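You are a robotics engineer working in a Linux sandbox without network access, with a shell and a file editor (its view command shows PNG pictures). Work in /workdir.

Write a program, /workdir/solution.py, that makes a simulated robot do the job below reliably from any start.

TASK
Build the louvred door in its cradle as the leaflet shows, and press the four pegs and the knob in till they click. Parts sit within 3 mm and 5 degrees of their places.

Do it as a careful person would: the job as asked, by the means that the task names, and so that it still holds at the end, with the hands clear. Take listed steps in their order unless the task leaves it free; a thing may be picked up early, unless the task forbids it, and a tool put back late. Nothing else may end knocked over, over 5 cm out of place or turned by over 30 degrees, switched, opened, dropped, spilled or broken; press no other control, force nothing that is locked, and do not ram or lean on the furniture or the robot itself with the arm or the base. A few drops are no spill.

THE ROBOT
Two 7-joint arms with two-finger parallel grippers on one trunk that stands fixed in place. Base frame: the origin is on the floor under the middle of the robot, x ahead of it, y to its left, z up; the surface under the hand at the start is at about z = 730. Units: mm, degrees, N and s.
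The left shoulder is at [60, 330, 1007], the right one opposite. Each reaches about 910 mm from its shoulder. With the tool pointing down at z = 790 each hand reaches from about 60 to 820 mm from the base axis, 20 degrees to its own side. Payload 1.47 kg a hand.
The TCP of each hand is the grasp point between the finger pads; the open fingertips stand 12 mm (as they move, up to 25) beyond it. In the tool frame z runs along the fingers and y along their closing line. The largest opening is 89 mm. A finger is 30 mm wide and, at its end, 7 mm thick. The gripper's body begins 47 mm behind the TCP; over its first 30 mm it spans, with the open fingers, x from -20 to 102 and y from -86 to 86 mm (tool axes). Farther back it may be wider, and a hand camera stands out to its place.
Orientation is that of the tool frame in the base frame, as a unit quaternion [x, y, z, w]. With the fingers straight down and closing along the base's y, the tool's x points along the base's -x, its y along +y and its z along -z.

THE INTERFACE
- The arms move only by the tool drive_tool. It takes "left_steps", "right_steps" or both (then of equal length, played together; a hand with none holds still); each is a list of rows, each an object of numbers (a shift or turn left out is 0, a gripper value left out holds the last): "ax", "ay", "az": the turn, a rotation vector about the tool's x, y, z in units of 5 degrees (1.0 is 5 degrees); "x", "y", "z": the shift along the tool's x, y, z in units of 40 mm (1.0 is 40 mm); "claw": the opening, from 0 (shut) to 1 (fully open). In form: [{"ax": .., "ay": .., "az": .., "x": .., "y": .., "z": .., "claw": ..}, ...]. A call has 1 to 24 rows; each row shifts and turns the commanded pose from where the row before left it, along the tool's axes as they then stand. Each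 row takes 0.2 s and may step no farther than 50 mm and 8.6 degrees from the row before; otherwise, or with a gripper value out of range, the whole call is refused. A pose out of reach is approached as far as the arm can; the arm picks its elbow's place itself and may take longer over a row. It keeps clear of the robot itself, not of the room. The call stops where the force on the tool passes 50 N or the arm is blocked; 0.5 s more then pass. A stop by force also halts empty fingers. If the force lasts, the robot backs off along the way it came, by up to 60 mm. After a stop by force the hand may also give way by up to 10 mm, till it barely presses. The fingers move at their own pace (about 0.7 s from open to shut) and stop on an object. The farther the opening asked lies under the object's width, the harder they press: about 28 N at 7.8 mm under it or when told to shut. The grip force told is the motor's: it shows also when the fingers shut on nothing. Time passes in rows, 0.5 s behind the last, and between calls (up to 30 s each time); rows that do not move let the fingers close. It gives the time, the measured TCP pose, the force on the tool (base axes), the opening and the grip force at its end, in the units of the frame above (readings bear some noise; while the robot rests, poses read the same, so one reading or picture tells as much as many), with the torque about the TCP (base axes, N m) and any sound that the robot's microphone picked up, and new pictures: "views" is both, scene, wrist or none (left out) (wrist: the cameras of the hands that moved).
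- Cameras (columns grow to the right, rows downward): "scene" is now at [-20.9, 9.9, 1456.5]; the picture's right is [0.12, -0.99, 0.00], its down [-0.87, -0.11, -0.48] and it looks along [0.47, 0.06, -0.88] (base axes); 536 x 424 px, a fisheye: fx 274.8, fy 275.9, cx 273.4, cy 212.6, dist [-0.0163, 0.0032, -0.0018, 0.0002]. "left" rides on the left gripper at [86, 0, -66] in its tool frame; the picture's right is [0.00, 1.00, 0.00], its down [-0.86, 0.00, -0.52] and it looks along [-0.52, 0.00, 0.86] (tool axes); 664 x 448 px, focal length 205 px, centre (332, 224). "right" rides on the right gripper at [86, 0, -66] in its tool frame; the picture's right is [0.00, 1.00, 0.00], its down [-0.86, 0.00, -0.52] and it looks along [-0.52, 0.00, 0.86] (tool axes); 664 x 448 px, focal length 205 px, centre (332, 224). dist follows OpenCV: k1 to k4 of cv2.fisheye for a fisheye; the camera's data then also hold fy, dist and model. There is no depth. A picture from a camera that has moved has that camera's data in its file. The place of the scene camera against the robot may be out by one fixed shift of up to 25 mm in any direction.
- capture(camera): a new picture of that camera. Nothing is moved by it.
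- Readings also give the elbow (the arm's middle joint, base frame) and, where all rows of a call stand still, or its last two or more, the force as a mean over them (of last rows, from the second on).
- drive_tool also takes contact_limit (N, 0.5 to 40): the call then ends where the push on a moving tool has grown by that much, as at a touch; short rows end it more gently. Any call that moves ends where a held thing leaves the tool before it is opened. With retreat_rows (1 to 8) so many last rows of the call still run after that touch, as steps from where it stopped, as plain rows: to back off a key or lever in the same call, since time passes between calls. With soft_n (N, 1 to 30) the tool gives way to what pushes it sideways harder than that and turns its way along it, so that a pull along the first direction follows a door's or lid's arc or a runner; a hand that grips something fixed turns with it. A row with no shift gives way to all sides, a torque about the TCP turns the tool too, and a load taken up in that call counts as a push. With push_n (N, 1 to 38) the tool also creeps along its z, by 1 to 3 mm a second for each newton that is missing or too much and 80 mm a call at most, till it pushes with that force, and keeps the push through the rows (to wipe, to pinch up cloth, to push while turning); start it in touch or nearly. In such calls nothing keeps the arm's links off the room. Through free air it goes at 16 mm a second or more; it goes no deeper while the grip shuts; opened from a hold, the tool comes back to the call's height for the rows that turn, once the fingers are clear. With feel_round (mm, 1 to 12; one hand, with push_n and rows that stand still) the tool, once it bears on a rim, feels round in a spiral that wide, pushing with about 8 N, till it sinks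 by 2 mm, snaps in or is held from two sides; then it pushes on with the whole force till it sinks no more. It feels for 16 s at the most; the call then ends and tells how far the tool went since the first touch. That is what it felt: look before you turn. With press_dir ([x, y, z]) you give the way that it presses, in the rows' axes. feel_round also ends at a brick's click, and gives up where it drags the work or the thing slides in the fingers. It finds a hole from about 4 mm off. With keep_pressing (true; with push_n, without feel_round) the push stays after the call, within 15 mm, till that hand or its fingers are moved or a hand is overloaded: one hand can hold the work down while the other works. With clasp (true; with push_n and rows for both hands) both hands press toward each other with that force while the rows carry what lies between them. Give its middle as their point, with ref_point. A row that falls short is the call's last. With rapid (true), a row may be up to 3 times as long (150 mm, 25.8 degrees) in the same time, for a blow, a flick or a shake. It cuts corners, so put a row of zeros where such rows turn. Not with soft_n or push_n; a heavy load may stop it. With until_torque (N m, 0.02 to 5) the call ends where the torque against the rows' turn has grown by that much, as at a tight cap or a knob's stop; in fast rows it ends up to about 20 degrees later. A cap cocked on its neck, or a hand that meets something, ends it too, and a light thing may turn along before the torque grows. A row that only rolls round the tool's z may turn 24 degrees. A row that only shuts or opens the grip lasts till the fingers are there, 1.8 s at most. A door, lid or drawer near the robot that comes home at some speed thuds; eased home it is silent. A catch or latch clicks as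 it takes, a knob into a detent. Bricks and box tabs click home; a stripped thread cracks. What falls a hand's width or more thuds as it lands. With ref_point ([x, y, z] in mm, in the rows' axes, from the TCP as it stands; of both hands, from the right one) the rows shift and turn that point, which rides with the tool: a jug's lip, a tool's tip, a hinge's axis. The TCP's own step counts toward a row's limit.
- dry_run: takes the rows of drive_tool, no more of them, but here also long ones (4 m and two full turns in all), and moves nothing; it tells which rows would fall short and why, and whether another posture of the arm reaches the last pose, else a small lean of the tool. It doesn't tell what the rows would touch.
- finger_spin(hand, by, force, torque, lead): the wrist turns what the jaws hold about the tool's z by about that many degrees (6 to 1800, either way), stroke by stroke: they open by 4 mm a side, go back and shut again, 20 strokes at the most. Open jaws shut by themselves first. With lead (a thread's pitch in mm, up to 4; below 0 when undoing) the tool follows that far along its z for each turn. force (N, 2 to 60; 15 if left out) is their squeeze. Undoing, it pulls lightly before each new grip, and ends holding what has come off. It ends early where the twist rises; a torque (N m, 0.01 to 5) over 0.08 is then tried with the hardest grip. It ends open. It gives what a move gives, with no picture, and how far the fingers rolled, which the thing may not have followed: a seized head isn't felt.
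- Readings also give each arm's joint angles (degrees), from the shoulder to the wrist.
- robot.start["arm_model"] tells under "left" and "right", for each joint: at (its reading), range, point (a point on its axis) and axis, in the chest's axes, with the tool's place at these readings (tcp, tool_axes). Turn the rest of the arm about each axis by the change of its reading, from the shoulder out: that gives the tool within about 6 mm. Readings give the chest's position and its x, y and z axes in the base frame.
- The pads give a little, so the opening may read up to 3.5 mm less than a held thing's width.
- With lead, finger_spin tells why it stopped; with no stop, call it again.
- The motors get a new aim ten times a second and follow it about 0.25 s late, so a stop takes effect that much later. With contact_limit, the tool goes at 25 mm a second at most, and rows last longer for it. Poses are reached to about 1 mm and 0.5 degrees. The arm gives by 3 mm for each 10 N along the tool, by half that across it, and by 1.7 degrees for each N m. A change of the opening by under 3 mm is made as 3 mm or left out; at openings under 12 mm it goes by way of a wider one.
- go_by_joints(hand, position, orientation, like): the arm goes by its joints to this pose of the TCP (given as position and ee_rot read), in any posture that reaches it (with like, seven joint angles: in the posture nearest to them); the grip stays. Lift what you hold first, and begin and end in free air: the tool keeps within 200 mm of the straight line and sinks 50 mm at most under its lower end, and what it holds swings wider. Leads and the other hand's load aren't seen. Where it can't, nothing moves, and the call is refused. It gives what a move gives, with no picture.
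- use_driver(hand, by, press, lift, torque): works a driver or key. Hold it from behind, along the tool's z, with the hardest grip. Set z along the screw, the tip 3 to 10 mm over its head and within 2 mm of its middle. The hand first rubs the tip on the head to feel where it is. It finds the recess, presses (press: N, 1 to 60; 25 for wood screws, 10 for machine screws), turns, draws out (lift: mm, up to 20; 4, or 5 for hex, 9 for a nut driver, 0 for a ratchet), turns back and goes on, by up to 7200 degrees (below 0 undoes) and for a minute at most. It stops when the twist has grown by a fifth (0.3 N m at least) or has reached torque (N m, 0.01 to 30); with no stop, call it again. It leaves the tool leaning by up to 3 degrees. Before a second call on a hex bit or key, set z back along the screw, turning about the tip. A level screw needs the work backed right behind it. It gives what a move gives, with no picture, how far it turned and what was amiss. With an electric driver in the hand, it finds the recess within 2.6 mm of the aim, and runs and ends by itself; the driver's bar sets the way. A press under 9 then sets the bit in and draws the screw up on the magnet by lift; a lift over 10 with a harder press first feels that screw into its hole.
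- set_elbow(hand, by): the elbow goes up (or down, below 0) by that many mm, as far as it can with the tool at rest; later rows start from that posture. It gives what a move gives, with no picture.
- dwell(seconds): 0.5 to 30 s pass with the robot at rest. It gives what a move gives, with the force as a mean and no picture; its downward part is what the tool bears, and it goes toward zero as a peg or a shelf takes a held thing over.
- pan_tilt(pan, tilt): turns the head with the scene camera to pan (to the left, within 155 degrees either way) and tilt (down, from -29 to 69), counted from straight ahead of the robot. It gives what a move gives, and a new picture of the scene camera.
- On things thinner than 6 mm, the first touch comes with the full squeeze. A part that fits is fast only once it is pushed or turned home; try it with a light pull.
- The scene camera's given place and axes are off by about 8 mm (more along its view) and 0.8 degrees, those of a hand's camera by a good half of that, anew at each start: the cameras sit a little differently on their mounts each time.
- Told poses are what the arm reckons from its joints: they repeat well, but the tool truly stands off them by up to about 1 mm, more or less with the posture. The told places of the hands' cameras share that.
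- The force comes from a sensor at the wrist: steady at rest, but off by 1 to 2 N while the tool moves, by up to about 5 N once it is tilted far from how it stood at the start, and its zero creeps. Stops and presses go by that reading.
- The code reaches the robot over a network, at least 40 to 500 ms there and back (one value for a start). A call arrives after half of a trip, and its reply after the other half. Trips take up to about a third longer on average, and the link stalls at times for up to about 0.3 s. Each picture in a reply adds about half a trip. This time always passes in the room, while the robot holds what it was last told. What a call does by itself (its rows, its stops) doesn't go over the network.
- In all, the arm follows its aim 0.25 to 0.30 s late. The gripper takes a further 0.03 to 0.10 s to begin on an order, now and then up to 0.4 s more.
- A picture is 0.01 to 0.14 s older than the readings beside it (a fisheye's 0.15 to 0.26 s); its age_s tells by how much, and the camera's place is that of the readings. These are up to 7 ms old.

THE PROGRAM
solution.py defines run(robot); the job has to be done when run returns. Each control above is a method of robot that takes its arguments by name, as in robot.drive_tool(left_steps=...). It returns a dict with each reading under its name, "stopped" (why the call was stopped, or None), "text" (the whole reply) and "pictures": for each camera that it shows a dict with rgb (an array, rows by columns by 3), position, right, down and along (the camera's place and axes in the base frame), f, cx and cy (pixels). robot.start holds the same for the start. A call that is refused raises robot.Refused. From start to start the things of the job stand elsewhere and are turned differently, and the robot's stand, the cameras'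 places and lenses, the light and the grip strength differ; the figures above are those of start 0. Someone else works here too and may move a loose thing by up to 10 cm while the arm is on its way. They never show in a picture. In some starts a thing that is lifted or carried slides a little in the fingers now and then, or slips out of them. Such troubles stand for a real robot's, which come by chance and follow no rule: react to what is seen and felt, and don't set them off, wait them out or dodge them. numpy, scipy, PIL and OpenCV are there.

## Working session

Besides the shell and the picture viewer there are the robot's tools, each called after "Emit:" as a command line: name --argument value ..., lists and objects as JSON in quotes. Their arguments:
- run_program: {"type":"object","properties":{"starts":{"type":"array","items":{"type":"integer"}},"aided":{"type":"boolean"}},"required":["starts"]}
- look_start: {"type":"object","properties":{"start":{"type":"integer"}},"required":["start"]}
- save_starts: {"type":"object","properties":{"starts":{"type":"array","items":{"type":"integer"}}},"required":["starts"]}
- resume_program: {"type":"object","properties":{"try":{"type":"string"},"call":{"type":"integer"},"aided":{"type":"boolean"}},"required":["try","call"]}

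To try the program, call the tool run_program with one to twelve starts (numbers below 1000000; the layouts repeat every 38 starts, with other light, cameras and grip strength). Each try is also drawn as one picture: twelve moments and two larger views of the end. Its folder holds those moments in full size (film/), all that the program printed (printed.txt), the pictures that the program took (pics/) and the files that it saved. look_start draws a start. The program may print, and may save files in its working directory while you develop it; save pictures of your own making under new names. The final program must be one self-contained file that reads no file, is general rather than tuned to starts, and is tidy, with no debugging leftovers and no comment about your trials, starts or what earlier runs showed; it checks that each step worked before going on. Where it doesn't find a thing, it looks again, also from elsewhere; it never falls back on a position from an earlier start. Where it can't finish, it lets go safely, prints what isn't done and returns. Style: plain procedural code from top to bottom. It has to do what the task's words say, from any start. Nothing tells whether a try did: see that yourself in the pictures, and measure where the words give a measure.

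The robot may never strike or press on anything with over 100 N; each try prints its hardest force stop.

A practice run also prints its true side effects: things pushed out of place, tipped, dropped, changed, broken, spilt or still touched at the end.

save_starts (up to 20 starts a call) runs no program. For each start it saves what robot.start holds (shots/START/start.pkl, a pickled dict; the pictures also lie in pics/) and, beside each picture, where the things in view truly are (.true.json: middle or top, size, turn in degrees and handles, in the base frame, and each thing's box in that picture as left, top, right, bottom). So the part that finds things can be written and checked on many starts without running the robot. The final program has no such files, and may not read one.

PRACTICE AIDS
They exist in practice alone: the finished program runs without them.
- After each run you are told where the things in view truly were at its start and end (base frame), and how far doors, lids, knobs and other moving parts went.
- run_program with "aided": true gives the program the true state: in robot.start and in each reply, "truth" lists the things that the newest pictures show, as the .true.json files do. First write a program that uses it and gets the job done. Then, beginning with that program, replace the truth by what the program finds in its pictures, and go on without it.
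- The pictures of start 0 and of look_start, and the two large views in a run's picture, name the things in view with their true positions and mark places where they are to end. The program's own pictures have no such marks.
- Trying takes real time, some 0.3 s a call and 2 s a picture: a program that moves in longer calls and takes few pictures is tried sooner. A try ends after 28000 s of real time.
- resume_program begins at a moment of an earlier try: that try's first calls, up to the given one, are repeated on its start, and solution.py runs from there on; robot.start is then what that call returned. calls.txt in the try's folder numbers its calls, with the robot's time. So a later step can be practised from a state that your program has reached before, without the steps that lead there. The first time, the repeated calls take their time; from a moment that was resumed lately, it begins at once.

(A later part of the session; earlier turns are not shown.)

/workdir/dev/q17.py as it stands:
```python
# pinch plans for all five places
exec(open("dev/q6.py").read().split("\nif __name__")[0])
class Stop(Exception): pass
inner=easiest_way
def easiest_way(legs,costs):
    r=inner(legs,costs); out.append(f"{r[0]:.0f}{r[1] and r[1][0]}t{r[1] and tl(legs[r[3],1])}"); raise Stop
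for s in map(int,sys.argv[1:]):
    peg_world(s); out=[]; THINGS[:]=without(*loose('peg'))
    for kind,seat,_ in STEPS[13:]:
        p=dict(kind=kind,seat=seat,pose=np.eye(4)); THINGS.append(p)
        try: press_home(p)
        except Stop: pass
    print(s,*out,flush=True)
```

```bash
cd /workdir && cat src/10_head.py src/50_plan.py
```

```text
"""Builds the louvred door in its cradle: hinge stile, rails, slats, knob stile, four pegs, knob.

The hand cameras find every part by fitting edge models to their pictures. Grasps and arm paths are
searched against a box model of the bench, and each part is looked at again once it is let go.
Lengths are mm, angles degrees, poses 4 x 4 matrices in the base frame.
"""
import itertools
from contextlib import suppress

import cv2
import numpy as np
from scipy.sparse.csgraph import dijkstra
from scipy.spatial import cKDTree
from scipy.spatial.transform import Rotation

HANDS = ('left', 'right')
TABLE = 730.0
BENCH = np.array([[150., -620, 722], [900, 700, 1050]])     # the space in which parts are looked for
X, Y, Z = np.eye(3)

THINGS = []     # the known things: kind and pose, with grip while held and seat once built in
CLUTTER = []    # boxes around things that are no part of the job
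MOUNT = {}      # hand -> camera pose in the tool frame
GREY = {}       # hand -> the bench's colour in that camera
ARM = {}        # hand -> kinematic model
GRASPS = {}     # kind of part -> the ways to hold it
STATE = {}      # the robot and its last readings
RANDOM = np.random.default_rng(0)


class Trouble(Exception):
    """A step did not go as planned."""


# ---------------------------------------------------------------- geometry

def turn(vector):
    vector = np.asarray(vector, float)
    return Rotation.from_rotvec(vector.reshape(-1, 3), degrees=True).as_matrix().reshape(vector.shape + (3,))


def turn_of(R):
    return Rotation.from_matrix(R).as_rotvec(degrees=True)


def frame(R=np.eye(3), p=(0, 0, 0)):
    R, p = np.asarray(R, float), np.asarray(p, float)
    T = np.zeros(np.broadcast_shapes(R.shape[:-2], p.shape[:-1]) + (4, 4))
    T[..., :3, :3], T[..., :3, 3], T[..., 3, 3] = R, p, 1
    return T


def shift(vector):
    return frame(p=vector)


def spin(vector):
    return frame(turn(vector))


def twist(six):
    return frame(turn(six[..., 3:]), six[..., :3])


def inverse(T):
    R = np.swapaxes(T[..., :3, :3], -1, -2)
    return frame(R, -(R @ T[..., :3, 3:])[..., 0])


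def apply(T, points):
    return points @ np.swapaxes(T[..., :3, :3], -1, -2) + T[..., None, :3, 3]


def norm(v):
    return np.linalg.norm(v, axis=-1)


def unit(v):
    return v / np.maximum(norm(v), 1e-9)[..., None]


def heading(T):
    return np.degrees(np.arctan2(T[..., 1, 0], T[..., 0, 0]))


def pointing(yaw, pitch=0):
    """A tool that points down, turned by yaw and with its fingers swung forward by pitch."""
    return turn(yaw * Z) @ turn((180 - pitch) * Y)


# ---------------------------------------------------------------- arms and paths

ROOM = np.array([((150, -900, 600), (1100, 900, TABLE)), ((-200, -470, 600), (180, 470, 765)), centred(100, 100, 765, 1500),
                 ((-15, 255, 765), (135, 405, 1080)), ((-15, -405, 765), (135, -255, 1080))], float)
JOINT_RANGE = np.array([[-165, -75, -165, 40, -166, -85, -168], [165, 105, 165, 170, 166, 150, 168]])


def load_arms(start):
    chest = frame(np.array(start['chest axes']).T, start['chest position'])
    for hand in HANDS:
        at, axis, point, tcp, axes = (np.array(start['arm_model'][hand][key]) for key in ('at', 'axis', 'point', 'tcp', 'tool_axes'))
        ARM[hand] = dict(at=at, axis=unit(axis @ chest[:3, :3].T), point=apply(chest, point),
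                         tool=chest @ frame(turn(turn_of(axes.T)), tcp))


def reading(hand, name):
    return np.array(STATE['readings'][f'{hand}_{name}'], float)


def tool_pose(hand):
    return frame(Rotation.from_quat(reading(hand, 'ee_rot')).as_matrix(), reading(hand, 'position'))


def other(hand):
    return HANDS[1 - HANDS.index(hand)]


def held():
    return [t for t in THINGS if 'grip' in t]


def forward(hand, q):
    """For rows of joint angles: the tool's pose, each joint's axis and a point on that axis."""
    arm = ARM[hand]
    R = turn((q - arm['at'])[..., None] * arm['axis'])
    joints = frame(R, arm['point'] - (R @ arm['point'][..., None])[..., 0])
    links = np.stack(list(itertools.accumulate(joints.swapaxes(0, 1), np.matmul)), 1)
    axes = (links[..., :3, :3] @ arm['axis'][..., None])[..., 0]
    return links[:, -1] @ arm['tool'], axes, apply(links, arm['point'][:, None])[:, :, 0]


def solve(hand, goals, q, rounds, lever=300):
    """Joint angles near q that bring the tool to the goals, and what is left of the way, in mm at that lever."""
    for _ in range(rounds):
        tool, axes, points = forward(hand, q)
        turns = np.radians(turn_of(goals[:, :3, :3] @ tool[:, :3, :3].swapaxes(1, 2)))
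        error = np.c_[goals[:, :3, 3] - tool[:, :3, 3], lever * turns]
        J = np.concatenate([np.cross(axes, tool[:, None, :3, 3] - points), lever * axes], 2)
        step = np.degrees(J @ np.linalg.solve(J.swapaxes(1, 2) @ J + 300 * np.eye(6), error[..., None]))[..., 0]
        q = q + step * 25 / np.maximum(abs(step).max(1, keepdims=True), 25)
        q[:, 3] = np.clip(q[:, 3], *JOINT_RANGE[:, 3])
    return q, norm(error)


def forearm_solids(hand, q):
    joints = forward(hand, q)[2]
    return solids(line_frames(joints[:, 3], joints[:, 4], Z), np.array([centred(100, 100, 0, 400)]))


def arm_solids(hand, q):
    """The boxes of hand, forearm and load for rows of joint angles. The load may have slid down."""
    tool = forward(hand, q)[0]
    parts = [solids(tool, gripper_boxes(float(reading(hand, 'grip_width')))), forearm_solids(hand, q)]
    return joined(parts + [solids(shift(-slide * Z) @ tool @ t['grip'], SHAPES[t['kind']]['boxes'])
                           for t in held() if t['hand'] == hand for slide in (0, 18)])


def hard_solids(*ignored):
    return joined([solids_of(without(*ignored, *held())), solids(np.eye(4), ROOM)])


def clutter_solids():
    return solids(np.eye(4), np.reshape(CLUTTER, (-1, 2, 3)))


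def strain(q):
    """A cost for postures that are twisted, near a joint's end or with the wrist straight."""
    margin = np.minimum(q - JOINT_RANGE[0], JOINT_RANGE[1] - q)
    cost = np.exp(-np.maximum(margin, 0) / 7).sum(1) * 3 + np.exp(-(q[:, 5] / 15) ** 2) + (q[:, 2] / 60) ** 2 + (q[:, 4] / 120) ** 2
    return np.where(margin.min(1) >= 0, cost, np.inf)


def postures(hand, legs):
    """For each series of tool poses, the easiest posture in which to begin it, and its cost."""
    shoulder, way = ARM[hand]['point'][0], ARM[hand]['axis'][0, 2]
    wrist = apply(legs[:, 0], -247 * Z[None])[:, 0] - shoulder
    seeds = np.array([[-swivel, 0, swivel, 100, 0, 70, roll] for swivel in (0, -40, 40) for roll in (-90, 90)], float)
    q = (seeds + way * np.degrees(np.arctan2(wrist[:, 1], wrist[:, 0]))[:, None, None] * np.eye(7)[0]).reshape(-1, 7)
    goals = legs.repeat(len(seeds), 0)
    q = first = (solve(hand, goals[:, 0], q, 22)[0] + 180) % 360 - 180
    cost = np.zeros(len(q))
    for k in range(legs.shape[1]):
        q, error = solve(hand, goals[:, k], q, 5)
        cost = np.maximum(cost, np.where(error < 1, strain(q), np.inf))
        cost += np.where(clearance(forearm_solids(hand, q), hard_solids())[:, 0] < 12, np.inf, 0)
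    cost = (cost + abs(first - reading(hand, 'joint angles')).max(1) / 400).reshape(len(legs), -1)
    return first.reshape(len(legs), -1, 7)[np.arange(len(legs)), cost.argmin(1)], cost.min(1)


def waypoints(hand, ends, scatter):
    """Postures above and behind the direct way between two postures, with scatter also on a way with the hand high up."""
    lifts = np.array([(0, 0, 45), (0, 0, 100), (0, 0, 170), (-60, 0, 30), (-60, 0, 130), (-130, 0, 80)])
    q = ends[0] + np.array([0, 0.3, 0.7, 1])[:, None] * (ends[1] - ends[0])
    if scatter:
        q = np.r_[q, q + RANDOM.uniform(0.4, 1, (4, 1)) * (np.array([0, -9, 0, 112, 0, 76, 0]) - q) * (0, 1, 1, 1, 1, 1, 0)]
    q = q.repeat(len(lifts), 0)
    goals = shift(np.resize(lifts, (len(q), 3)) + RANDOM.normal(0, scatter, (len(q), 3))) @ forward(hand, q)[0]
    q = solve(hand, goals, q, 10, 80)[0]
    return q[np.isfinite(strain(q))]


def find_path(hand, goal, refused):
    """The postures through which to go by joints, so that arm and load keep clear of everything, but for refused legs."""
    ends = np.array([reading(hand, 'joint angles'), goal])
    frames, half = arm_solids(other(hand), reading(other(hand), 'joint angles')[None])
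    avoid = joined([hard_solids(), clutter_solids(), (frames[0], half + 10)])
    end_solids = arm_solids(hand, ends)
    end_gaps, nodes = clearance(end_solids, avoid), ends

    def is_free(q, margin):
        movers, places = arm_solids(hand, q), forward(hand, q)[0][:, :3, 3]
        gone = norm(movers[0][:, None, :, :3, 3] - end_solids[0][..., :3, 3])
        needed = np.minimum(margin, (end_gaps - 1.5 + gone * (margin - 6) / 80).min(1))
        bulge = norm(places - np.linspace(places[0], places[-1], len(q))).max()
        sink = places[[0, -1], 2].min() - places[:, 2].min()
        return bulge < 160 and sink < 35 and np.all(clearance(movers, avoid) >= needed)

    for margin, scatter in ((18, 0), (16, 40), (12, 60), (9, 80), (6, 80))[len(refused) > 1:]:
        nodes = np.concatenate([nodes, waypoints(hand, ends, scatter)])
        nodes = np.array([q for k, q in enumerate(nodes) if k < 2 or is_free(q[None], margin)])
        turns = abs(nodes[:, None] - nodes)
        costs, passed = 1.3 + turns.max(2) / 55 + turns.sum(2) / 400, set()
        for start, end in refused:
            costs[np.ix_(abs(nodes - start).max(1) < 15, abs(nodes - end).max(1) < 15)] = np.inf
        for _ in range(250):
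            before, route = dijkstra(costs, indices=0, return_predecessors=True)[1], [1]
            while route[0] > 0:
                route.insert(0, before[route[0]])
            if route[0] < 0:
                break
            for a, b in set(zip(route, route[1:])) - passed:
                if not is_free(np.linspace(nodes[a], nodes[b], int(turns[a, b].max() / 1.5) + 3), margin):
                    costs[a, b] = costs[b, a] = np.inf
                    break
                passed.add((a, b))
            else:
                return nodes[route[1:]]
    raise Trouble('no free path')


# ---------------------------------------------------------------- grasps

# For each kind: how deep it sits in its seat, how deep it is pushed before it is let go, and with what force.
FITS = {'hinge stile': (11.3, 11.3, 7), 'knob stile': (24, 24, 9), 'rail': (24, 13, 6), 'slat': (18, 9, 6),
        'peg': (22, 14, 4.5), 'knob': (10, 8, 4.5)}
HOVER, LIFT, STAND_OFF = 60, 48, 28
EASY, TIGHT, RASH = 12, 21, 45      # costs of plans: taken at once, better with more room made first, never taken
SIDEWAYS = frame(np.array([Z, X, Y]).T)


def grip_sites(kind):
    """Pairs of faces to hold a part by, as frames with y along the closing line, half sizes and contact points."""
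    model, sites = SHAPES[kind], []
    for box in model['boxes'][-1:] if kind == 'knob' else model['boxes']:
        for axes in [SIDEWAYS] if 'stile' in kind else [np.eye(4), spin(90 * Z)][:2 - model['round']]:
            half = abs((box[1] - box[0]) @ axes[:3, :3]) / 2
            across = [0] if model['round'] else np.arange(1 - half[0], half[0], 2)
            points = list(itertools.product(across, [0], np.arange(1 - half[2], half[2], 2)))
            sites.append((shift(box.mean(0)) @ axes, half, np.array(points), 18 if model['round'] else 4))
    if kind == 'peg':
        sites.append((spin(90 * X), np.array([6, 21, 6]), np.array([[1.5, 0, 0], [-1.5, 0, 0]]), 40))
    return sites


def grasps_of(kind):
    """The ways to hold a part: tool poses in its frame, with widths, openings, contact points and costs."""
    if kind not in GRASPS:
        found, own = [], solids(np.eye(4), SHAPES[kind]['boxes'])
        for site, (hx, hy, hz), points, area in grip_sites(kind):
            for tilt in range(0, 91, 15):
                across, along = 15.5 * turn(tilt * Z)[:2, 0]
                leads = {9, 12, 15, 22, 30, 42, 2 * hz - 3, 2 * hz - 1.2} if hz < 100 else set()
                leads = [lead for lead in leads if lead < 45] + [hz + along] * int(hz > 30)
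                sinks = {hx - 1.2, hx - 4, 9 - hx, 1, 8, 15.5, round(2 * across - 2, 1)}
                tips = frame(turn((180 + tilt) * Y), [(across - sink, 0, hz - lead + along) for lead in leads for sink in sinks])
                local = apply(inverse(tips), points)
                touch = (abs(local[..., 0]) < 14) & (local[..., 2] < (-4 if SHAPES[kind]['round'] else -2.5)) & (local[..., 2] > -36)
                for tip, contact in zip(tips, touch):
                    if contact.sum() * area < 50:
                        continue
                    middle = points[contact].mean(0)
                    spread = np.sqrt(np.mean(norm(points[contact] - middle) ** 2))
                    cost = 30 / np.sqrt(contact.sum() * area) + 3 / (1 + spread) + abs(apply(inverse(tip), middle[None])[0, 0]) / 20
                    for mirror, side, room in itertools.product((0 * X, X, Y, Z), (0, 180), (8, 3.5)):
                        mirrored = site @ spin(180 * mirror)
                        tool = mirrored @ tip @ spin(side * Z) @ shift(-fingertip(2 * hy) * Z)
                        found.append((tool, 2 * hy, 2 * (hy + room), apply(mirrored, middle[None])[0], hx < 5.5, cost + 4 / room))
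        grasps = dict(zip(('tool', 'width', 'opening', 'contact', 'narrow', 'cost'), map(np.array, zip(*found))))
        gaps_to_part = clearance(hand_solids(grasps['tool'], grasps['width'] + 3), own)
        fine = (gaps_to_part[:, :6].min(1) > 1) & (gaps_to_part[:, 6:].min(1) > 4)
        for back in (15, 30):
            fine &= clearance(hand_solids(grasps['tool'] @ shift(-back * Z), grasps['opening']), own).min(1) > 2
        GRASPS[kind] = {key: value[fine] for key, value in grasps.items()}
    return GRASPS[kind]


def hand_solids(tools, widths):
    distinct_widths, index = np.unique(np.broadcast_to(widths, len(tools)), return_inverse=True)
    return solids(tools, np.reshape([gripper_boxes(width) for width in distinct_widths], (-1, *gripper_boxes(0).shape))[index])


def risk(stops, hard):
    """A cost for bringing the hand to a series of stops, each given as tool poses and openings."""
    shape_of_all, clutter = stops[0][0].shape[:-2], clutter_solids()
    tilt = np.degrees(np.arccos(np.clip(-stops[0][0][..., 2, 2], -1, 1))).ravel()
    worst = np.where(tilt < 92, 0, np.inf)
    for tools, widths in stops:
        live = np.flatnonzero(np.isfinite(worst))
        boxes = hand_solids(tools.reshape(-1, 4, 4)[live], np.broadcast_to(widths, shape_of_all).ravel()[live])
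        gap = clearance(boxes, hard, 14)
        fingers, body = gap[:, :4].min(1), gap[:, 4:].min(1)
        free = (fingers > -1) & (body > -1)
        fingers, body, to_clutter = fingers[free], body[free], clearance((boxes[0][free], boxes[1][free]), clutter, 20).min(1)
        cost = 2 * np.exp(-fingers / 2) + 5 * np.exp(-body / 4) + 20 * ((fingers < 0.3) | (body < 2.5))
        cost += np.where(to_clutter > 0, 25 * np.exp(-abs(to_clutter) / 5), np.inf)
        worst[live[free]], worst[live[~free]] = np.maximum(worst[live[free]], cost), np.inf
    return (worst + (tilt / 60) ** 2).reshape(shape_of_all)


def backed(tools, distance):
    return tools @ shift(-distance * Z)


def equivalents(kind, pose):
    """The poses that a part cannot be told from; a round one is rolled with its x or z axis upward first."""
    if not SHAPES[kind]['round']:
        return pose @ SHAPES[kind]['flips']
    roll = np.degrees(np.arctan2(pose[2, 1], pose[2, 0]))
    return pose @ spin((roll + np.arange(0, 360, 15))[:, None] * Z)


def weight(kind):
    return 6e-6 * np.prod(SHAPES[kind]['boxes'][:, 1] - SHAPES[kind]['boxes'][:, 0], axis=1).sum()


def sagging(kind, grasps, poses):
    """A cost for holding a part off its middle, for each grasp and pose of the part."""
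    return norm((poses[:, :3, :3] @ grasps['contact'].T)[:, :2].transpose(2, 0, 1)) * weight(kind) / 36


def letting_go(width):
    return np.maximum(12.2, width + 6)


def pick_options(part, grasps):
    """For each grasp and each equivalent pose of the part: the tool poses of the pick and their cost."""
    poses = equivalents(part['kind'], part['pose'])[:None if SHAPES[part['kind']]['round'] else 1]
    tools, opening = poses @ grasps['tool'][:, None], grasps['opening'][:, None]
    stops = [(backed(tools, back), opening) for back in (0, 20, HOVER)] + [(tools, grasps['width'][:, None])]
    cost = risk(stops, hard_solids(part)) + sagging(part['kind'], grasps, poses)
    return np.stack([backed(tools, HOVER), tools, shift(LIFT * Z) @ tools], 2), cost


def mouth_pose(berth, kind):
    """The pose of a part that is about to enter a berth, and the direction out of it."""
    base = berth['owner']['pose']
    way = base[:3, :3] @ berth['way']
    return shift(berth['depth'] * way) @ base @ berth['pose'], way


def place_options(part, grasps, berths):
    """For each grasp and each way into the berths: the tool poses of the placing and their cost.

    It is shaky to push a part in that the camera sees end on or cannot see go in, or that is held by narrow edges.
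    """
    kind, legs, costs = part['kind'], [], []
    for berth in berths:
        mouth, way = mouth_pose(berth, kind)
        poses = equivalents(kind, mouth)
        tools, opening = poses @ grasps['tool'][:, None], letting_go(grasps['width'])[:, None]
        before, inside = shift(STAND_OFF * way) @ tools, shift(-berth['push'] * way) @ tools
        stops = [(backed(inside, back), opening) for back in (0, 20, HOVER)] + [(before, grasps['width'][:, None])]
        eyes = tools @ CAMERA
        sight = unit(mouth[:3, 3] + SHAPES[kind]['boxes'][..., 2].min() * way - eyes[..., :3, 3])
        unseen = abs(np.sum(sight * eyes[..., :3, 1], -1)) > 0.63
        end_on = (kind == 'slat') * np.exp(-(1 + sight @ way) / 0.012)
        shaky = (1.5 * (1 + sight @ way) + 4 * end_on + 6 * unseen + 8 * grasps['narrow'][:, None]) * (berth['push'] > 0)
        costs.append(risk(stops, hard_solids(part)) + sagging(kind, grasps, poses) + shaky)
        legs.append(np.stack([before, inside, backed(inside, HOVER)], 2))
    return np.concatenate(legs, 1), np.concatenate(costs, 1)


def stretch(hand, legs):
    """A quick guess at the cost of reaching tool poses."""
    distance = norm(backed(legs, 247)[..., :3, 3] - ARM[hand]['point'][0]).max(-1)
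    return np.where(distance < 715, np.exp((distance - 690) / 40), np.inf)


def shortlist(costs, groups):
    """The rows and columns of a table's cheapest entries, with one row of each group at most in a column."""
    row, column = np.unravel_index(np.argsort(costs, axis=None)[:np.isfinite(costs).sum()], costs.shape)
    first = np.sort(np.unique(groups[row] * costs.shape[1] + column, return_index=True)[1])[:60]
    return row[first], column[first]


def plan_transfer(part, berths):
    """The best hand and grasp that can both pick a part and put it into one of the berths, or None."""
    grasps = grasps_of(part['kind'])
    picks, pick_costs = pick_options(part, grasps)
    usable = np.isfinite(pick_costs.min(1))
    grasps, picks, pick_costs = {key: value[usable] for key, value in grasps.items()}, picks[usable], pick_costs[usable]
    places, place_costs = place_options(part, grasps, berths)
    turned = np.unique(grasps['tool'][:, :3, :3].round(2) + 0, axis=0, return_inverse=True)[1].ravel()
    best = None
    for hand in HANDS:
        taking, putting = grasps['cost'][:, None] + pick_costs + stretch(hand, picks), place_costs + stretch(hand, places)
        g, i = shortlist(taking + putting.min(1, keepdims=True), turned)
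        guess = np.full(taking.shape, np.inf)
        guess[turned[g], i] = postures(hand, picks[g, i])[1] if len(g) else 0
        g, j = shortlist(putting + (taking + guess[turned]).min(1, keepdims=True), turned)
        if not len(g):
            continue
        i = (taking + guess[turned])[g].argmin(1)
        q, effort = postures(hand, np.concatenate([picks[g, i], places[g, j]]))
        change = abs(q[:len(g)] - q[len(g):]).max(1) / 300 + 0.6 * (hand != STATE['working'])
        cost = taking[g, i] + putting[g, j] + effort[:len(g)] + effort[len(g):] + change
        k = cost.argmin()
        if cost[k] < (best['cost'] if best else np.inf):
            best = dict(part=part, hand=hand, posture=q[k], cost=cost[k], tool=grasps['tool'][g[k]],
                        pose=equivalents(part['kind'], part['pose'])[i[k]],
                        pads=apply(inverse(grasps['tool'][g[k]]), grasps['contact'][g[k], None])[0],
                        width=grasps['width'][g[k]], opening=grasps['opening'][g[k]], place=places[g[k], j[k], 0])
    return best


def easiest_way(legs, costs):
    """Of several series of tool poses with their costs: the whole cost, hand, posture and number of the best one."""
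    best = np.inf, None, None, None
    for hand in HANDS:
        total = costs + stretch(hand, legs) + 0.6 * (hand != STATE['working'])
        options = np.argsort(total)[:min(80, np.isfinite(total).sum())]
        if len(options):
            q, effort = postures(hand, legs[options])
            k = (total[options] + effort).argmin()
            best = min(best, (total[options[k]] + effort[k], hand, q[k], options[k]), key=lambda way: way[0])
    return best


def riders(thing):
    """A thing and the parts that stand on it."""
    on_top = solids(shift(10 * Z) @ thing['pose'], SHAPES[thing['kind']]['boxes'] * (0.9, 0.9, 1))
    return [thing] + [t for t in without(thing) if 'block' in thing['kind'] and clearance(solids_of([t]), on_top).min() < 0]


def lies_flat(thing):
    return thing['kind'] == 'slat' and abs(thing['pose'][2, 0]) > 0.8


def plan_shove(thing, move):
    """How the shut fingertips can push a thing over the bench, or drag a flat one: cost, hand, posture and first tool pose."""
    way, height = unit(move), lowest(thing['kind'], thing['pose']) + (16 if 'block' in thing['kind'] else 1.5)
    side = Z if lies_flat(thing) else -way
    leans = turn([0 * X] + [angle * axis for angle in (-35, -18, 18, 35) for axis in (way, np.cross(Z, way))])
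    turns = (leans[:, None] @ [pointing(yaw + np.degrees(np.arctan2(way[1], way[0]))) for yaw in range(0, 360, 45)]).reshape(-1, 3, 3)
    tips = frame(turns, thing['pose'][:3, 3] * (1, 1, 0) + (height + abs(turns[:, 2]) @ (15.5, 7, 0))[:, None] * Z)
    tools = (shift(np.arange(4, 130, 2.5)[:, None, None] * side) @ backed(tips, fingertip(0))).reshape(-1, 4, 4)
    tools = tools[abs(clearance(hand_solids(tools, 0), solids_of([thing]))[:, :4].min(1) - 3.75) < 1.25]
    ends = shift(move - 4 * side) @ tools
    cost = risk([(backed(tools, back), 0) for back in (0, 20, HOVER)], hard_solids()) + 2 * (1 - (tools[:, :3, 1] @ way) ** 2)
    cost += risk([(ends, 0), ((tools + ends) / 2, 0), (backed(ends, HOVER), 0)], hard_solids(*riders(thing)))
    cost, hand, posture, k = easiest_way(np.stack([backed(tools, HOVER), tools, ends], 1), cost)
    return cost, hand, posture, tools[k or 0]
```

```bash
cd /workdir && cat src/60_move.py; cat dev/tail.py
```

```text
# ---------------------------------------------------------------- moving and looking

def command(name, **arguments):
    """Gives the robot an order and keeps its readings. A held part follows the hand."""
    reply = STATE['readings'] = getattr(STATE['robot'], name)(**arguments)
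    for part in held():
        part['pose'] = tool_pose(part['hand']) @ part['grip']
        if reading(part['hand'], 'grip_width') < max(1, part['width'] - 6):
            del part['grip']
            raise Trouble(f"the {part['kind']} slipped out")
    return reply


def glide(hand, goal, step=25, limit=None, **options):
    """Moves the tool straight to a pose, with a limit only till it is pushed back that hard. Tells how far it fell short."""
    relative = inverse(tool_pose(hand)) @ goal
    way, rotation = relative[:3, 3], turn_of(relative[:3, :3])
    count = int(min(24, 1 + max(norm(way) / step, norm(rotation) / 5)))
    shifts = way @ turn(np.arange(count)[:, None] * rotation / count)
    rows = [dict(zip(('x', 'y', 'z', 'ax', 'ay', 'az'), (np.r_[s / 40, rotation / 5] / count).tolist())) for s in shifts]
    command('drive_tool', **{hand + '_steps': rows}, **({'contact_limit': limit} if limit else {}), **options)
    return norm(reading(hand, 'position') - goal[:3, 3])


def glide_freely(hand, goal, step=25, limit=None):
    if glide(hand, goal, step, limit) > 7:
        raise Trouble('the hand was held up')


def withdraw(hand, aside=0 * Z):
    glide(hand, shift(aside) @ backed(tool_pose(hand), HOVER), 12)


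def set_opening(hand, width):
    return command('drive_tool', **{hand + '_steps': [{'claw': min(1, float(width) / 89)}]})


def travel(hand, posture):
    """Takes an arm to a posture round all that is known, once the other arm is out of the way."""
    if STATE.get('working') == other(hand):
        park()
    STATE['working'], refused = hand, []
    route = list(find_path(hand, posture, refused))
    while route:
        q = route.pop(0)
        goal = forward(hand, q[None])[0][0]
        try:
            command('go_by_joints', hand=hand, position=goal[:3, 3].tolist(), like=q.tolist(),
                    orientation=Rotation.from_matrix(goal[:3, :3]).as_quat().tolist())
        except STATE['robot'].Refused as refusal:
            refused.append(np.array([reading(hand, 'joint angles'), q]))
            if len(refused) > 8:
                raise Trouble('the arm found no way') from refusal
            route = list(find_path(hand, posture, refused))
            continue
        if norm(reading(hand, 'position') - goal[:3, 3]) > 10:
            raise Trouble('the arm was held up')


def travel_to_any(hand, tools):
    """Takes the tool to whichever of these poses is easiest to reach."""
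    q, cost = postures(hand, tools[:, None])
    if not np.isfinite(cost).any():
        raise Trouble('out of reach')
    travel(hand, q[(cost + abs(q - reading(hand, 'joint angles')).max(1) / 100).argmin()])


def park():
    hand = STATE.get('working')
    if hand:
        side = 1 if hand == 'left' else -1
        travel_to_any(hand, frame(pointing(60 * side), (300, 480 * side, 1130))[None])
        STATE['working'] = None


def look(hand):
    reply = command('drive_tool', **{hand + '_steps': [{}]}, views='wrist')
    return make_view(hand, reply['pictures'][hand], reply)


# Where each hand's camera stands to see the whole bench: x, y and the tool's yaw.
LOOKOUTS = {'left': ((300, 330, 25), (300, 130, 25), (450, 130, 25), (450, 330, 25), (430, 120, 90), (560, 200, 160)),
            'right': ((280, -240, -25), (280, -20, -25), (470, -20, -25), (470, -240, -25), (400, 0, -90), (560, -100, -160))}


def look_over_bench(scatter):
    """Pictures of the whole bench, taken from above all that may stand on it."""
    views, CLUTTER[:] = [], [((200, -700, TABLE), (1000, 700, 975))]
    for hand in HANDS:
        set_opening(hand, 0)
        for x, y, yaw in LOOKOUTS[hand]:
            place = np.array([x, y, 1100]) + RANDOM.uniform(-scatter, scatter, 3) * (1, 1, 0)
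            travel_to_any(hand, (frame(pointing(yaw, -15), place) @ shift(-CAMERA[:3, 3]))[None])
            views.append(look(hand))
    return views


def look_closely(points, height):
    """Pictures from straight above each of these points, by the hand on their side, as low as is safe."""
    hand, views = HANDS[int(points[:, 1].mean() < 100)], []
    set_opening(hand, 0)
    for point in points:
        for rise in (0, 50, 100, 200):
            place = point * (1, 1, 0) + (height + rise) * Z
            tools = frame([pointing(yaw, -10) for yaw in range(0, 360, 45)], place) @ shift(-CAMERA[:3, 3])
            tools = tools[clearance(hand_solids(tools, 0), joined([hard_solids(), clutter_solids()])).min(1) > 19]
            if len(tools) and np.isfinite(postures(hand, tools[:, None])[1]).any():
                with suppress(Trouble):
                    travel_to_any(hand, tools)
                    views.append(look(hand))
                    break
    return views


# ---------------------------------------------------------------- keeping track of things

def built():
    return [t for t in THINGS if 'seat' in t]


def loose(kind):
    return [t for t in all_of(kind) if 'seat' not in t]


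def level_door():
    """Sets the cradle flat on the bench and what is built into its seats."""
    cradle = the('cradle')
    cradle['pose'] = upright(cradle['pose'], TABLE)
    for part in built():
        part['pose'] = cradle['pose'] @ part['seat']


def door_freedoms(shifts=2):
    parts = [t for t in built() if 'home' in t]
    play = [freedom([t], 0.25, 0.08) if 'stile' in t['kind'] else freedom([t], 0.5, 0.6) for t in parts]
    return [freedom([the('cradle')] + parts, shifts, 0.25)] + play


def fit_all(views, calibrate=False):
    door, others = door_freedoms(), without(the('cradle'), *built(), *all_of('rack'))
    free = door + [freedom([t], (5, 5, 0.7), (0.05, 0.05, 2) if t['kind'] in FIXTURES else 2) for t in others]
    fingers = [freedom(sum(map(fingers_in, views), []), 1e-3, 1e-3)] if calibrate else []
    fit(views, free + fingers, calibrate=calibrate)


def find_fixtures(views, calibration=None):
    """Keeps the cradle and blocks where the pictures still show them, and looks for them otherwise."""
    for kind in FIXTURES:
        for fixture in all_of(kind):
            fit(views, door_freedoms(5) if kind == 'cradle' else [freedom([fixture], (5, 5, 0.1), (0.02, 0.02, 3))])
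            if support(views, fixture) < 0.55:
                THINGS[:] = without(fixture)
        search(views, kind, 1 - len(all_of(kind)), 0.3)
        if not all_of(kind):
            raise Trouble(f'the {kind} was not found')
        level_door()
        if calibration:
            fit_all(calibration, calibrate=True)


def find_parts(views, kinds):
    for kind in kinds:
        if kind in STORES and len(all_of(kind)) < COUNTS[kind]:
            take_stock(views, [kind])
        search(views, kind, COUNTS[kind] - len(all_of(kind)), 0.42)
    for stile in loose('hinge stile') + loose('knob stile'):
        if stile['pose'][:3, 0] @ the('cradle')['pose'][:3, 0] < 0:
            stile['pose'] = stile['pose'] @ spin(180 * Z)


def survey():
    """Finds everything anew. The first time it also finds how the cameras sit."""
    park()
    views, first = look_over_bench(0 if not THINGS else 30), not GREY
    THINGS[:] = [t for t in THINGS if 'seat' in t or t['kind'] in FIXTURES + ('rack',)]
    if first:
        start = STATE['robot'].start
        opened = [make_view(hand, start['pictures'][hand], start) for hand in HANDS]
        calibrate_on_fingers(opened + views[::3])
        for view in views:
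            mask_hand(view)
    find_fixtures(views, first and views + opened)
    if first:
        measure_grey(views)
    take_stock(views, STORES)
    if first:
        fit_all(views + opened, calibrate=True)
    find_parts(views, COUNTS)
    stiles = loose('hinge stile') + loose('knob stile')
    if len(stiles) == 2 and not all_of('rack'):
        THINGS.append(dict(kind='rack', pose=upright((stiles[0]['pose'] + stiles[1]['pose']) / 2, TABLE)))
    map_clutter(views)
    STATE['looked closely'] = False


def survey_closely(kind):
    """Looks for small parts from close by: round their block, and then farther afield while none is found."""
    ring = np.array([(x, y * side, 0) for x, side in ((-1, 1), (1, -1)) for y in (1, 0, -1)])
    block, cradle = the('rail block')['pose'], the('cradle')['pose']
    for number, points in enumerate((apply(block, ring * (95, 120, 0)), apply(cradle, ring * (45, 150, 0) - 130 * X),
                                     apply(block, ring * (45, 170, 0) + 220 * X), apply(cradle, ring * (45, 150, 0) - 260 * X))):
        views = look_closely(points + RANDOM.uniform(-12, 12, points.shape), TABLE + 200)
        if not number:
            THINGS[:] = without(*loose('peg'), *loose('knob'))
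            for fixture in FIXTURES[1:]:
                fit(views, [freedom([the(fixture)], (8, 8, 0.1), (0.02, 0.02, 5))], (12, 8, 5, 3))
        level_door()
        fit_all(views)
        find_parts(views, ('knob', 'peg'))
        if loose(kind):
            break
    clear_clutter(loose('peg') + loose('knob'))
    STATE['looked closely'] = True


# ================= development logging
import pickle, copy, time, traceback, os
np.set_printoptions(precision=1, suppress=True, linewidth=200)
_cmd = open('cmd.txt', 'w'); _out = open('out.txt', 'w'); _log = open('log.pkl', 'wb'); D = dict(n=0, tag='', looks=0)
def note(*a, end=' '): _out.write(' '.join(map(str, a)) + end); _out.flush()
def print(*a): note('\n!!', *a, f"@{D['n']}", end='\n')
def fmt(v): return '(' + ' '.join(f'{x:.1f}' for x in np.ravel(v)) + ')'
def six(T): return np.r_[T[:3, 3], turn_of(T[:3, :3])]
def tilt_of(T): return f"{np.degrees(np.arccos(np.clip(-T[2,2],-1,1))):.0f}"
def _wrap(f):
    name = f.__name__[1:]; inner = globals()[name]
    globals()[name] = lambda *a, **k: f(inner, *a, **k)
@_wrap
def _command(inner, name, **k):
    D['n'] += 1
    try: return inner(name, **k)
    except STATE['robot'].Refused as e: note(f"[refused@{D['n']}]"); _cmd.write(f"REF {k.get('hand')} {np.round(reading(k['hand'], 'joint angles')).tolist()} {np.round(k.get('like', 0)).tolist()} {e}\n"); raise
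    finally:
        r = STATE['readings']; st = r.get('stopped')
        for l in r['text'].split('\n'):
            if 'heard' in l: note('<' + l[:40] + '>')
        if st and 'changed by as much' not in st and not k.get('feel_round'): note(f"[stop@{D['n']} {st[:60]}]")
        if k.get('feel_round'): note('<feel ' + (st or '')[30:60] + '>')
        h = k.get('hand') or ('left' if 'left_steps' in k else 'right'); _cmd.write(f"{D['n']} {r['clock']:.0f} {name[:2]} {h[0]} {fmt(r[h+'_position'])} w{r[h+'_grip_width']} f{fmt(r[h+'_force'])} {k.get('contact_limit','')} {(st or '')[:50]}\n"); _cmd.flush()
        if r.get('truth'): D['truth'] = r['truth']
@_wrap
def _look(inner, hand):
    v = inner(hand); D['view'] = v; D['looks'] += 1
    pickle.dump(dict(n=D['n'], tag=D['tag'], hand=hand, tool=v['tool'], width=v['width'], f=v['f'], centre=v['centre'], told=tool_pose(hand), png=cv2.imencode('.png', v['rgb'])[1],
                     mount=dict(MOUNT), grey=dict(GREY), things=copy.deepcopy([{a: b for a, b in t.items() if a != 'views'} for t in THINGS]), truth=STATE['readings'].get('truth')), _log); _log.flush()
    return v
def stock(): return ' '.join(f"{k[:7]}:{len(all_of(k))}" for k in COUNTS if len(all_of(k)) != COUNTS[k])
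@_wrap
def _survey(inner):
    D['tag'] = 'survey'; t = time.process_time(); inner(); note(f"survey t={STATE['readings']['clock']:.0f} cpu={time.process_time()-t:.0f} cradle{fmt(the('cradle')['pose'][:2,3])}", stock(), end='\n')
@_wrap
def _survey_closely(inner, kind):
    D['tag'] = 'close'; inner(kind); note('close', stock(), [int(100 * t.get('merit', 0)) for t in loose(kind)])
@_wrap
def _pick(inner, plan):
    p = plan['part']; D['tag'] = 'pick ' + p['kind']
    note(f"| {plan['hand'][0].upper()} c{plan['cost']:.0f} w{plan['width']:.0f} t{tilt_of(plan['pose']@plan['tool'])}>{tilt_of(plan['place'])}")
    r = inner(plan); D['tag'] = 'grip ' + p['kind']; note(f"g{reading(plan['hand'],'grip_width'):.1f}" if r else 'replan'); return r
@_wrap
def _lift(inner, part, unloaded):
    r = inner(part, unloaded)
    if not r: note('JAM')
    return r
@_wrap
def _check_part(inner, hand, part):
    try: d = inner(hand, part); note(f"d{d:.1f}"); return d
    finally: note(f"m{100*merit([D['view']], part):.0f}@{D['n']}")
@_wrap
def _check_grip(inner, part, views, *a):
    g = part['grip']; inner(part, views, *a); P = shift(part['pads'])
    d = six(inverse(P) @ part['grip'] @ inverse(g) @ P)
    if abs(d).max() > 1.5: note('h' + fmt(d[[0, 2, 4]]) + f"@{D['n']}")
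    m = support(views[-1:], part)
    if m < 0.4: note(f"s{100*m:.0f}@{D['n']}")
_ctl = open('ctl.txt', 'w')
def _where(part, berth):
    mouth, way = mouth_pose(berth, part['kind']); tip = SHAPES[part['kind']]['boxes'][..., 2].min() * Z
    rel = inverse(mouth) @ part['pose'] @ inverse(berth['turned']); e = apply(rel, tip[None])[0] - tip
    return fmt(e * (1, 1, -1)) + (fmt(six(rel)[3:]) if 'stile' in part['kind'] else '')
@_wrap
def _line_up(inner, part, berth, aside):
    n = D['n']; inner(part, berth, aside); _ctl.write(f"{part['kind'][:4]} {part['hand']} {D['n']-n} {aside} {_where(part, berth)}\n"); _ctl.flush()
@_wrap
def _tap(inner, part, berth, aside):
    D['tap'] = 1; r = inner(part, berth, aside); D['tap'] = 0
    note(('T' if r < 1.5 else 't') + _where(part, berth)); return r
@_wrap
def _advance(inner, part, berth, depth, step, limit):
    if D.get('tap') == 2: note('~' + _where(part, berth))
    inner(part, berth, depth, step, limit)
    if D.get('tap'):
        D['tap'] = 2
        if 'stile' in part['kind'] and depth_in(part, berth) < berth['push'] - 1.5: note('~' + _where(part, berth))
@_wrap
def _feel_slide(inner, part, berth):
    g = part['grip']; inner(part, berth); note('felt' + fmt((part['grip'] - g)[[0, 2], 3]))
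@_wrap
def _glide(inner, hand, goal, step=25, limit=None, **k):
    r = inner(hand, goal, step, limit, **k)
    if r > 3 and step != 2 and limit != 4: note(f"short{r:.0f}@{D['n']}")
    return r
@_wrap
def _check_seat(inner, part):
    D['tag'] = 'seat ' + part['kind']; inner(part)
@_wrap
def _seen_in_seat(inner, views, part):
    m = inner(views, part); note(f"m{100*m:.0f}@{D['n']}"); return m
@_wrap
def _shove(inner, thing, move, hand, posture, start):
    note(f"| shove {thing['kind'][:4]}{fmt(move[:2])}{hand[0]} t{tilt_of(start)}@{D['n']}"); p = thing['pose'][:3, 3]; inner(thing, move, hand, posture, start); note(fmt((thing['pose'][:3, 3] - p)[:2]))
@_wrap
def _press_home(inner, part):
    note('| press'); inner(part)
@_wrap
def _set_opening(inner, hand, width):
    r = inner(hand, width)
    if width == 0 and reading(hand, 'grip_width') > 44: note(f"{hand[0].upper()} t{tilt_of(tool_pose(hand))} w{reading(hand, 'grip_width'):.1f}/{reading(hand, 'finger_force'):.0f}")
    return r
@_wrap
def _do_step(inner, kind, seat, owner):
    k = [i for i, s in enumerate(STEPS) if s[1] is seat][0]
    pickle.dump((THINGS, CLUTTER, MOUNT, GREY, {a: b for a, b in STATE.items() if a != 'robot' and a != 'readings'}, ARM, k), open(f"state{D['n']}.pkl", 'wb'))
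    note(f"{k} {kind[:7]}@{D['n']}")
    try: inner(kind, seat, owner)
    except Trouble:
        pickle.dump((THINGS, CLUTTER, MOUNT, GREY, {a: b for a, b in STATE.items() if a != 'robot' and a != 'readings'}, ARM, k), open(f"state{D['n']}t.pkl", 'wb')); raise
    note(f"t={STATE['readings']['clock']:.0f}", end='\n')
@_wrap
def _run(inner, robot):
    t = time.time()
    try:
        if RESUME:
            T, C, M, G, S, A, k = pickle.load(open(RESUME, 'rb')); THINGS[:] = T; CLUTTER[:] = C; MOUNT.update(M); GREY.update(G); STATE.update({'looked closely': False, **S}); ARM.update(A)
            for p in built(): p['home'] = True; p['seat'] = [s[1] for s in STEPS if np.allclose(s[1], p['seat'], atol=2)][0]
            D['n'] = int(RESUME.split('state')[1][:-4]); STATE.update(robot=robot, readings=robot.start); work(STEPS[k:UPTO], None)
        else:
            del STEPS[UPTO:]; inner(robot)
    except Exception: note(traceback.format_exc()[-700:])
    note(f"end t={STATE['readings']['clock']:.0f} real={time.time()-t:.0f} cpu={time.process_time():.0f} looks={D['looks']}", end='\n')
```

```bash
cd /workdir && time python dev/q17.py 11 12 13 14 15 16 17 18 19 20 21 22; cat dev/q18.py
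```

```text
11 2rt0 3lt0 26rt50 26lt50 2lt0
12 3rt5 3lt0 26rt50 27lt50 2lt0
13 2rt0 3lt0 26rt50 26lt50 2lt0
14 3rt5 3lt0 26rt50 29lt45 2lt0
15 2rt0 3lt0 26rt50 26lt50 2lt0
16 2rt0 3lt0 26rt50 26lt50 2lt0
17 3lt0 3lt0 26rt50 27lt50 2lt0
18 2rt0 3lt0 26rt50 9lt90 2lt0
19 2rt0 3lt0 26rt50 9lt90 2lt0
20 2rt0 3lt0 26rt50 27lt50 2lt0
21 2rt0 3lt0 26rt50 27lt50 2lt0
22 3lt0 3lt0 26rt50 27lt55 2lt0
exec(open("dev/q6.py").read().split("\nif __name__")[0])
class Stop(Exception): pass
inner=easiest_way
def easiest_way(legs,costs):
    r=inner(legs,costs); k=r[3] if r[1] else costs.argmin(); T=legs[k,1]
    print(r[0],r[1],tl(T),'lowest costs',np.sort(costs)[[0,3,10,30]].round(),'finite',np.isfinite(costs).sum(), T[:3,:3].T.round(2).tolist())
    for back in (0,20,60):
        hs=hand_solids(backed(T,back)[None],89); print('  ',back,clearance(hs,hard_solids(p))[0].round().astype(int).tolist(),clearance(hs,clutter_solids()).min().round())
    raise Stop
for s in map(int,sys.argv[1:]):
    peg_world(s); THINGS[:]=without(*loose('peg'))
    for i,(kind,seat,_) in enumerate(STEPS[13:17]):
        p=dict(kind=kind,seat=seat,pose=np.eye(4)); THINGS.append(p)
        try: i>1 and press_home(p)
        except Stop: pass
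real	0m17.262s
user	0m17.178s
sys	0m0.246s
```

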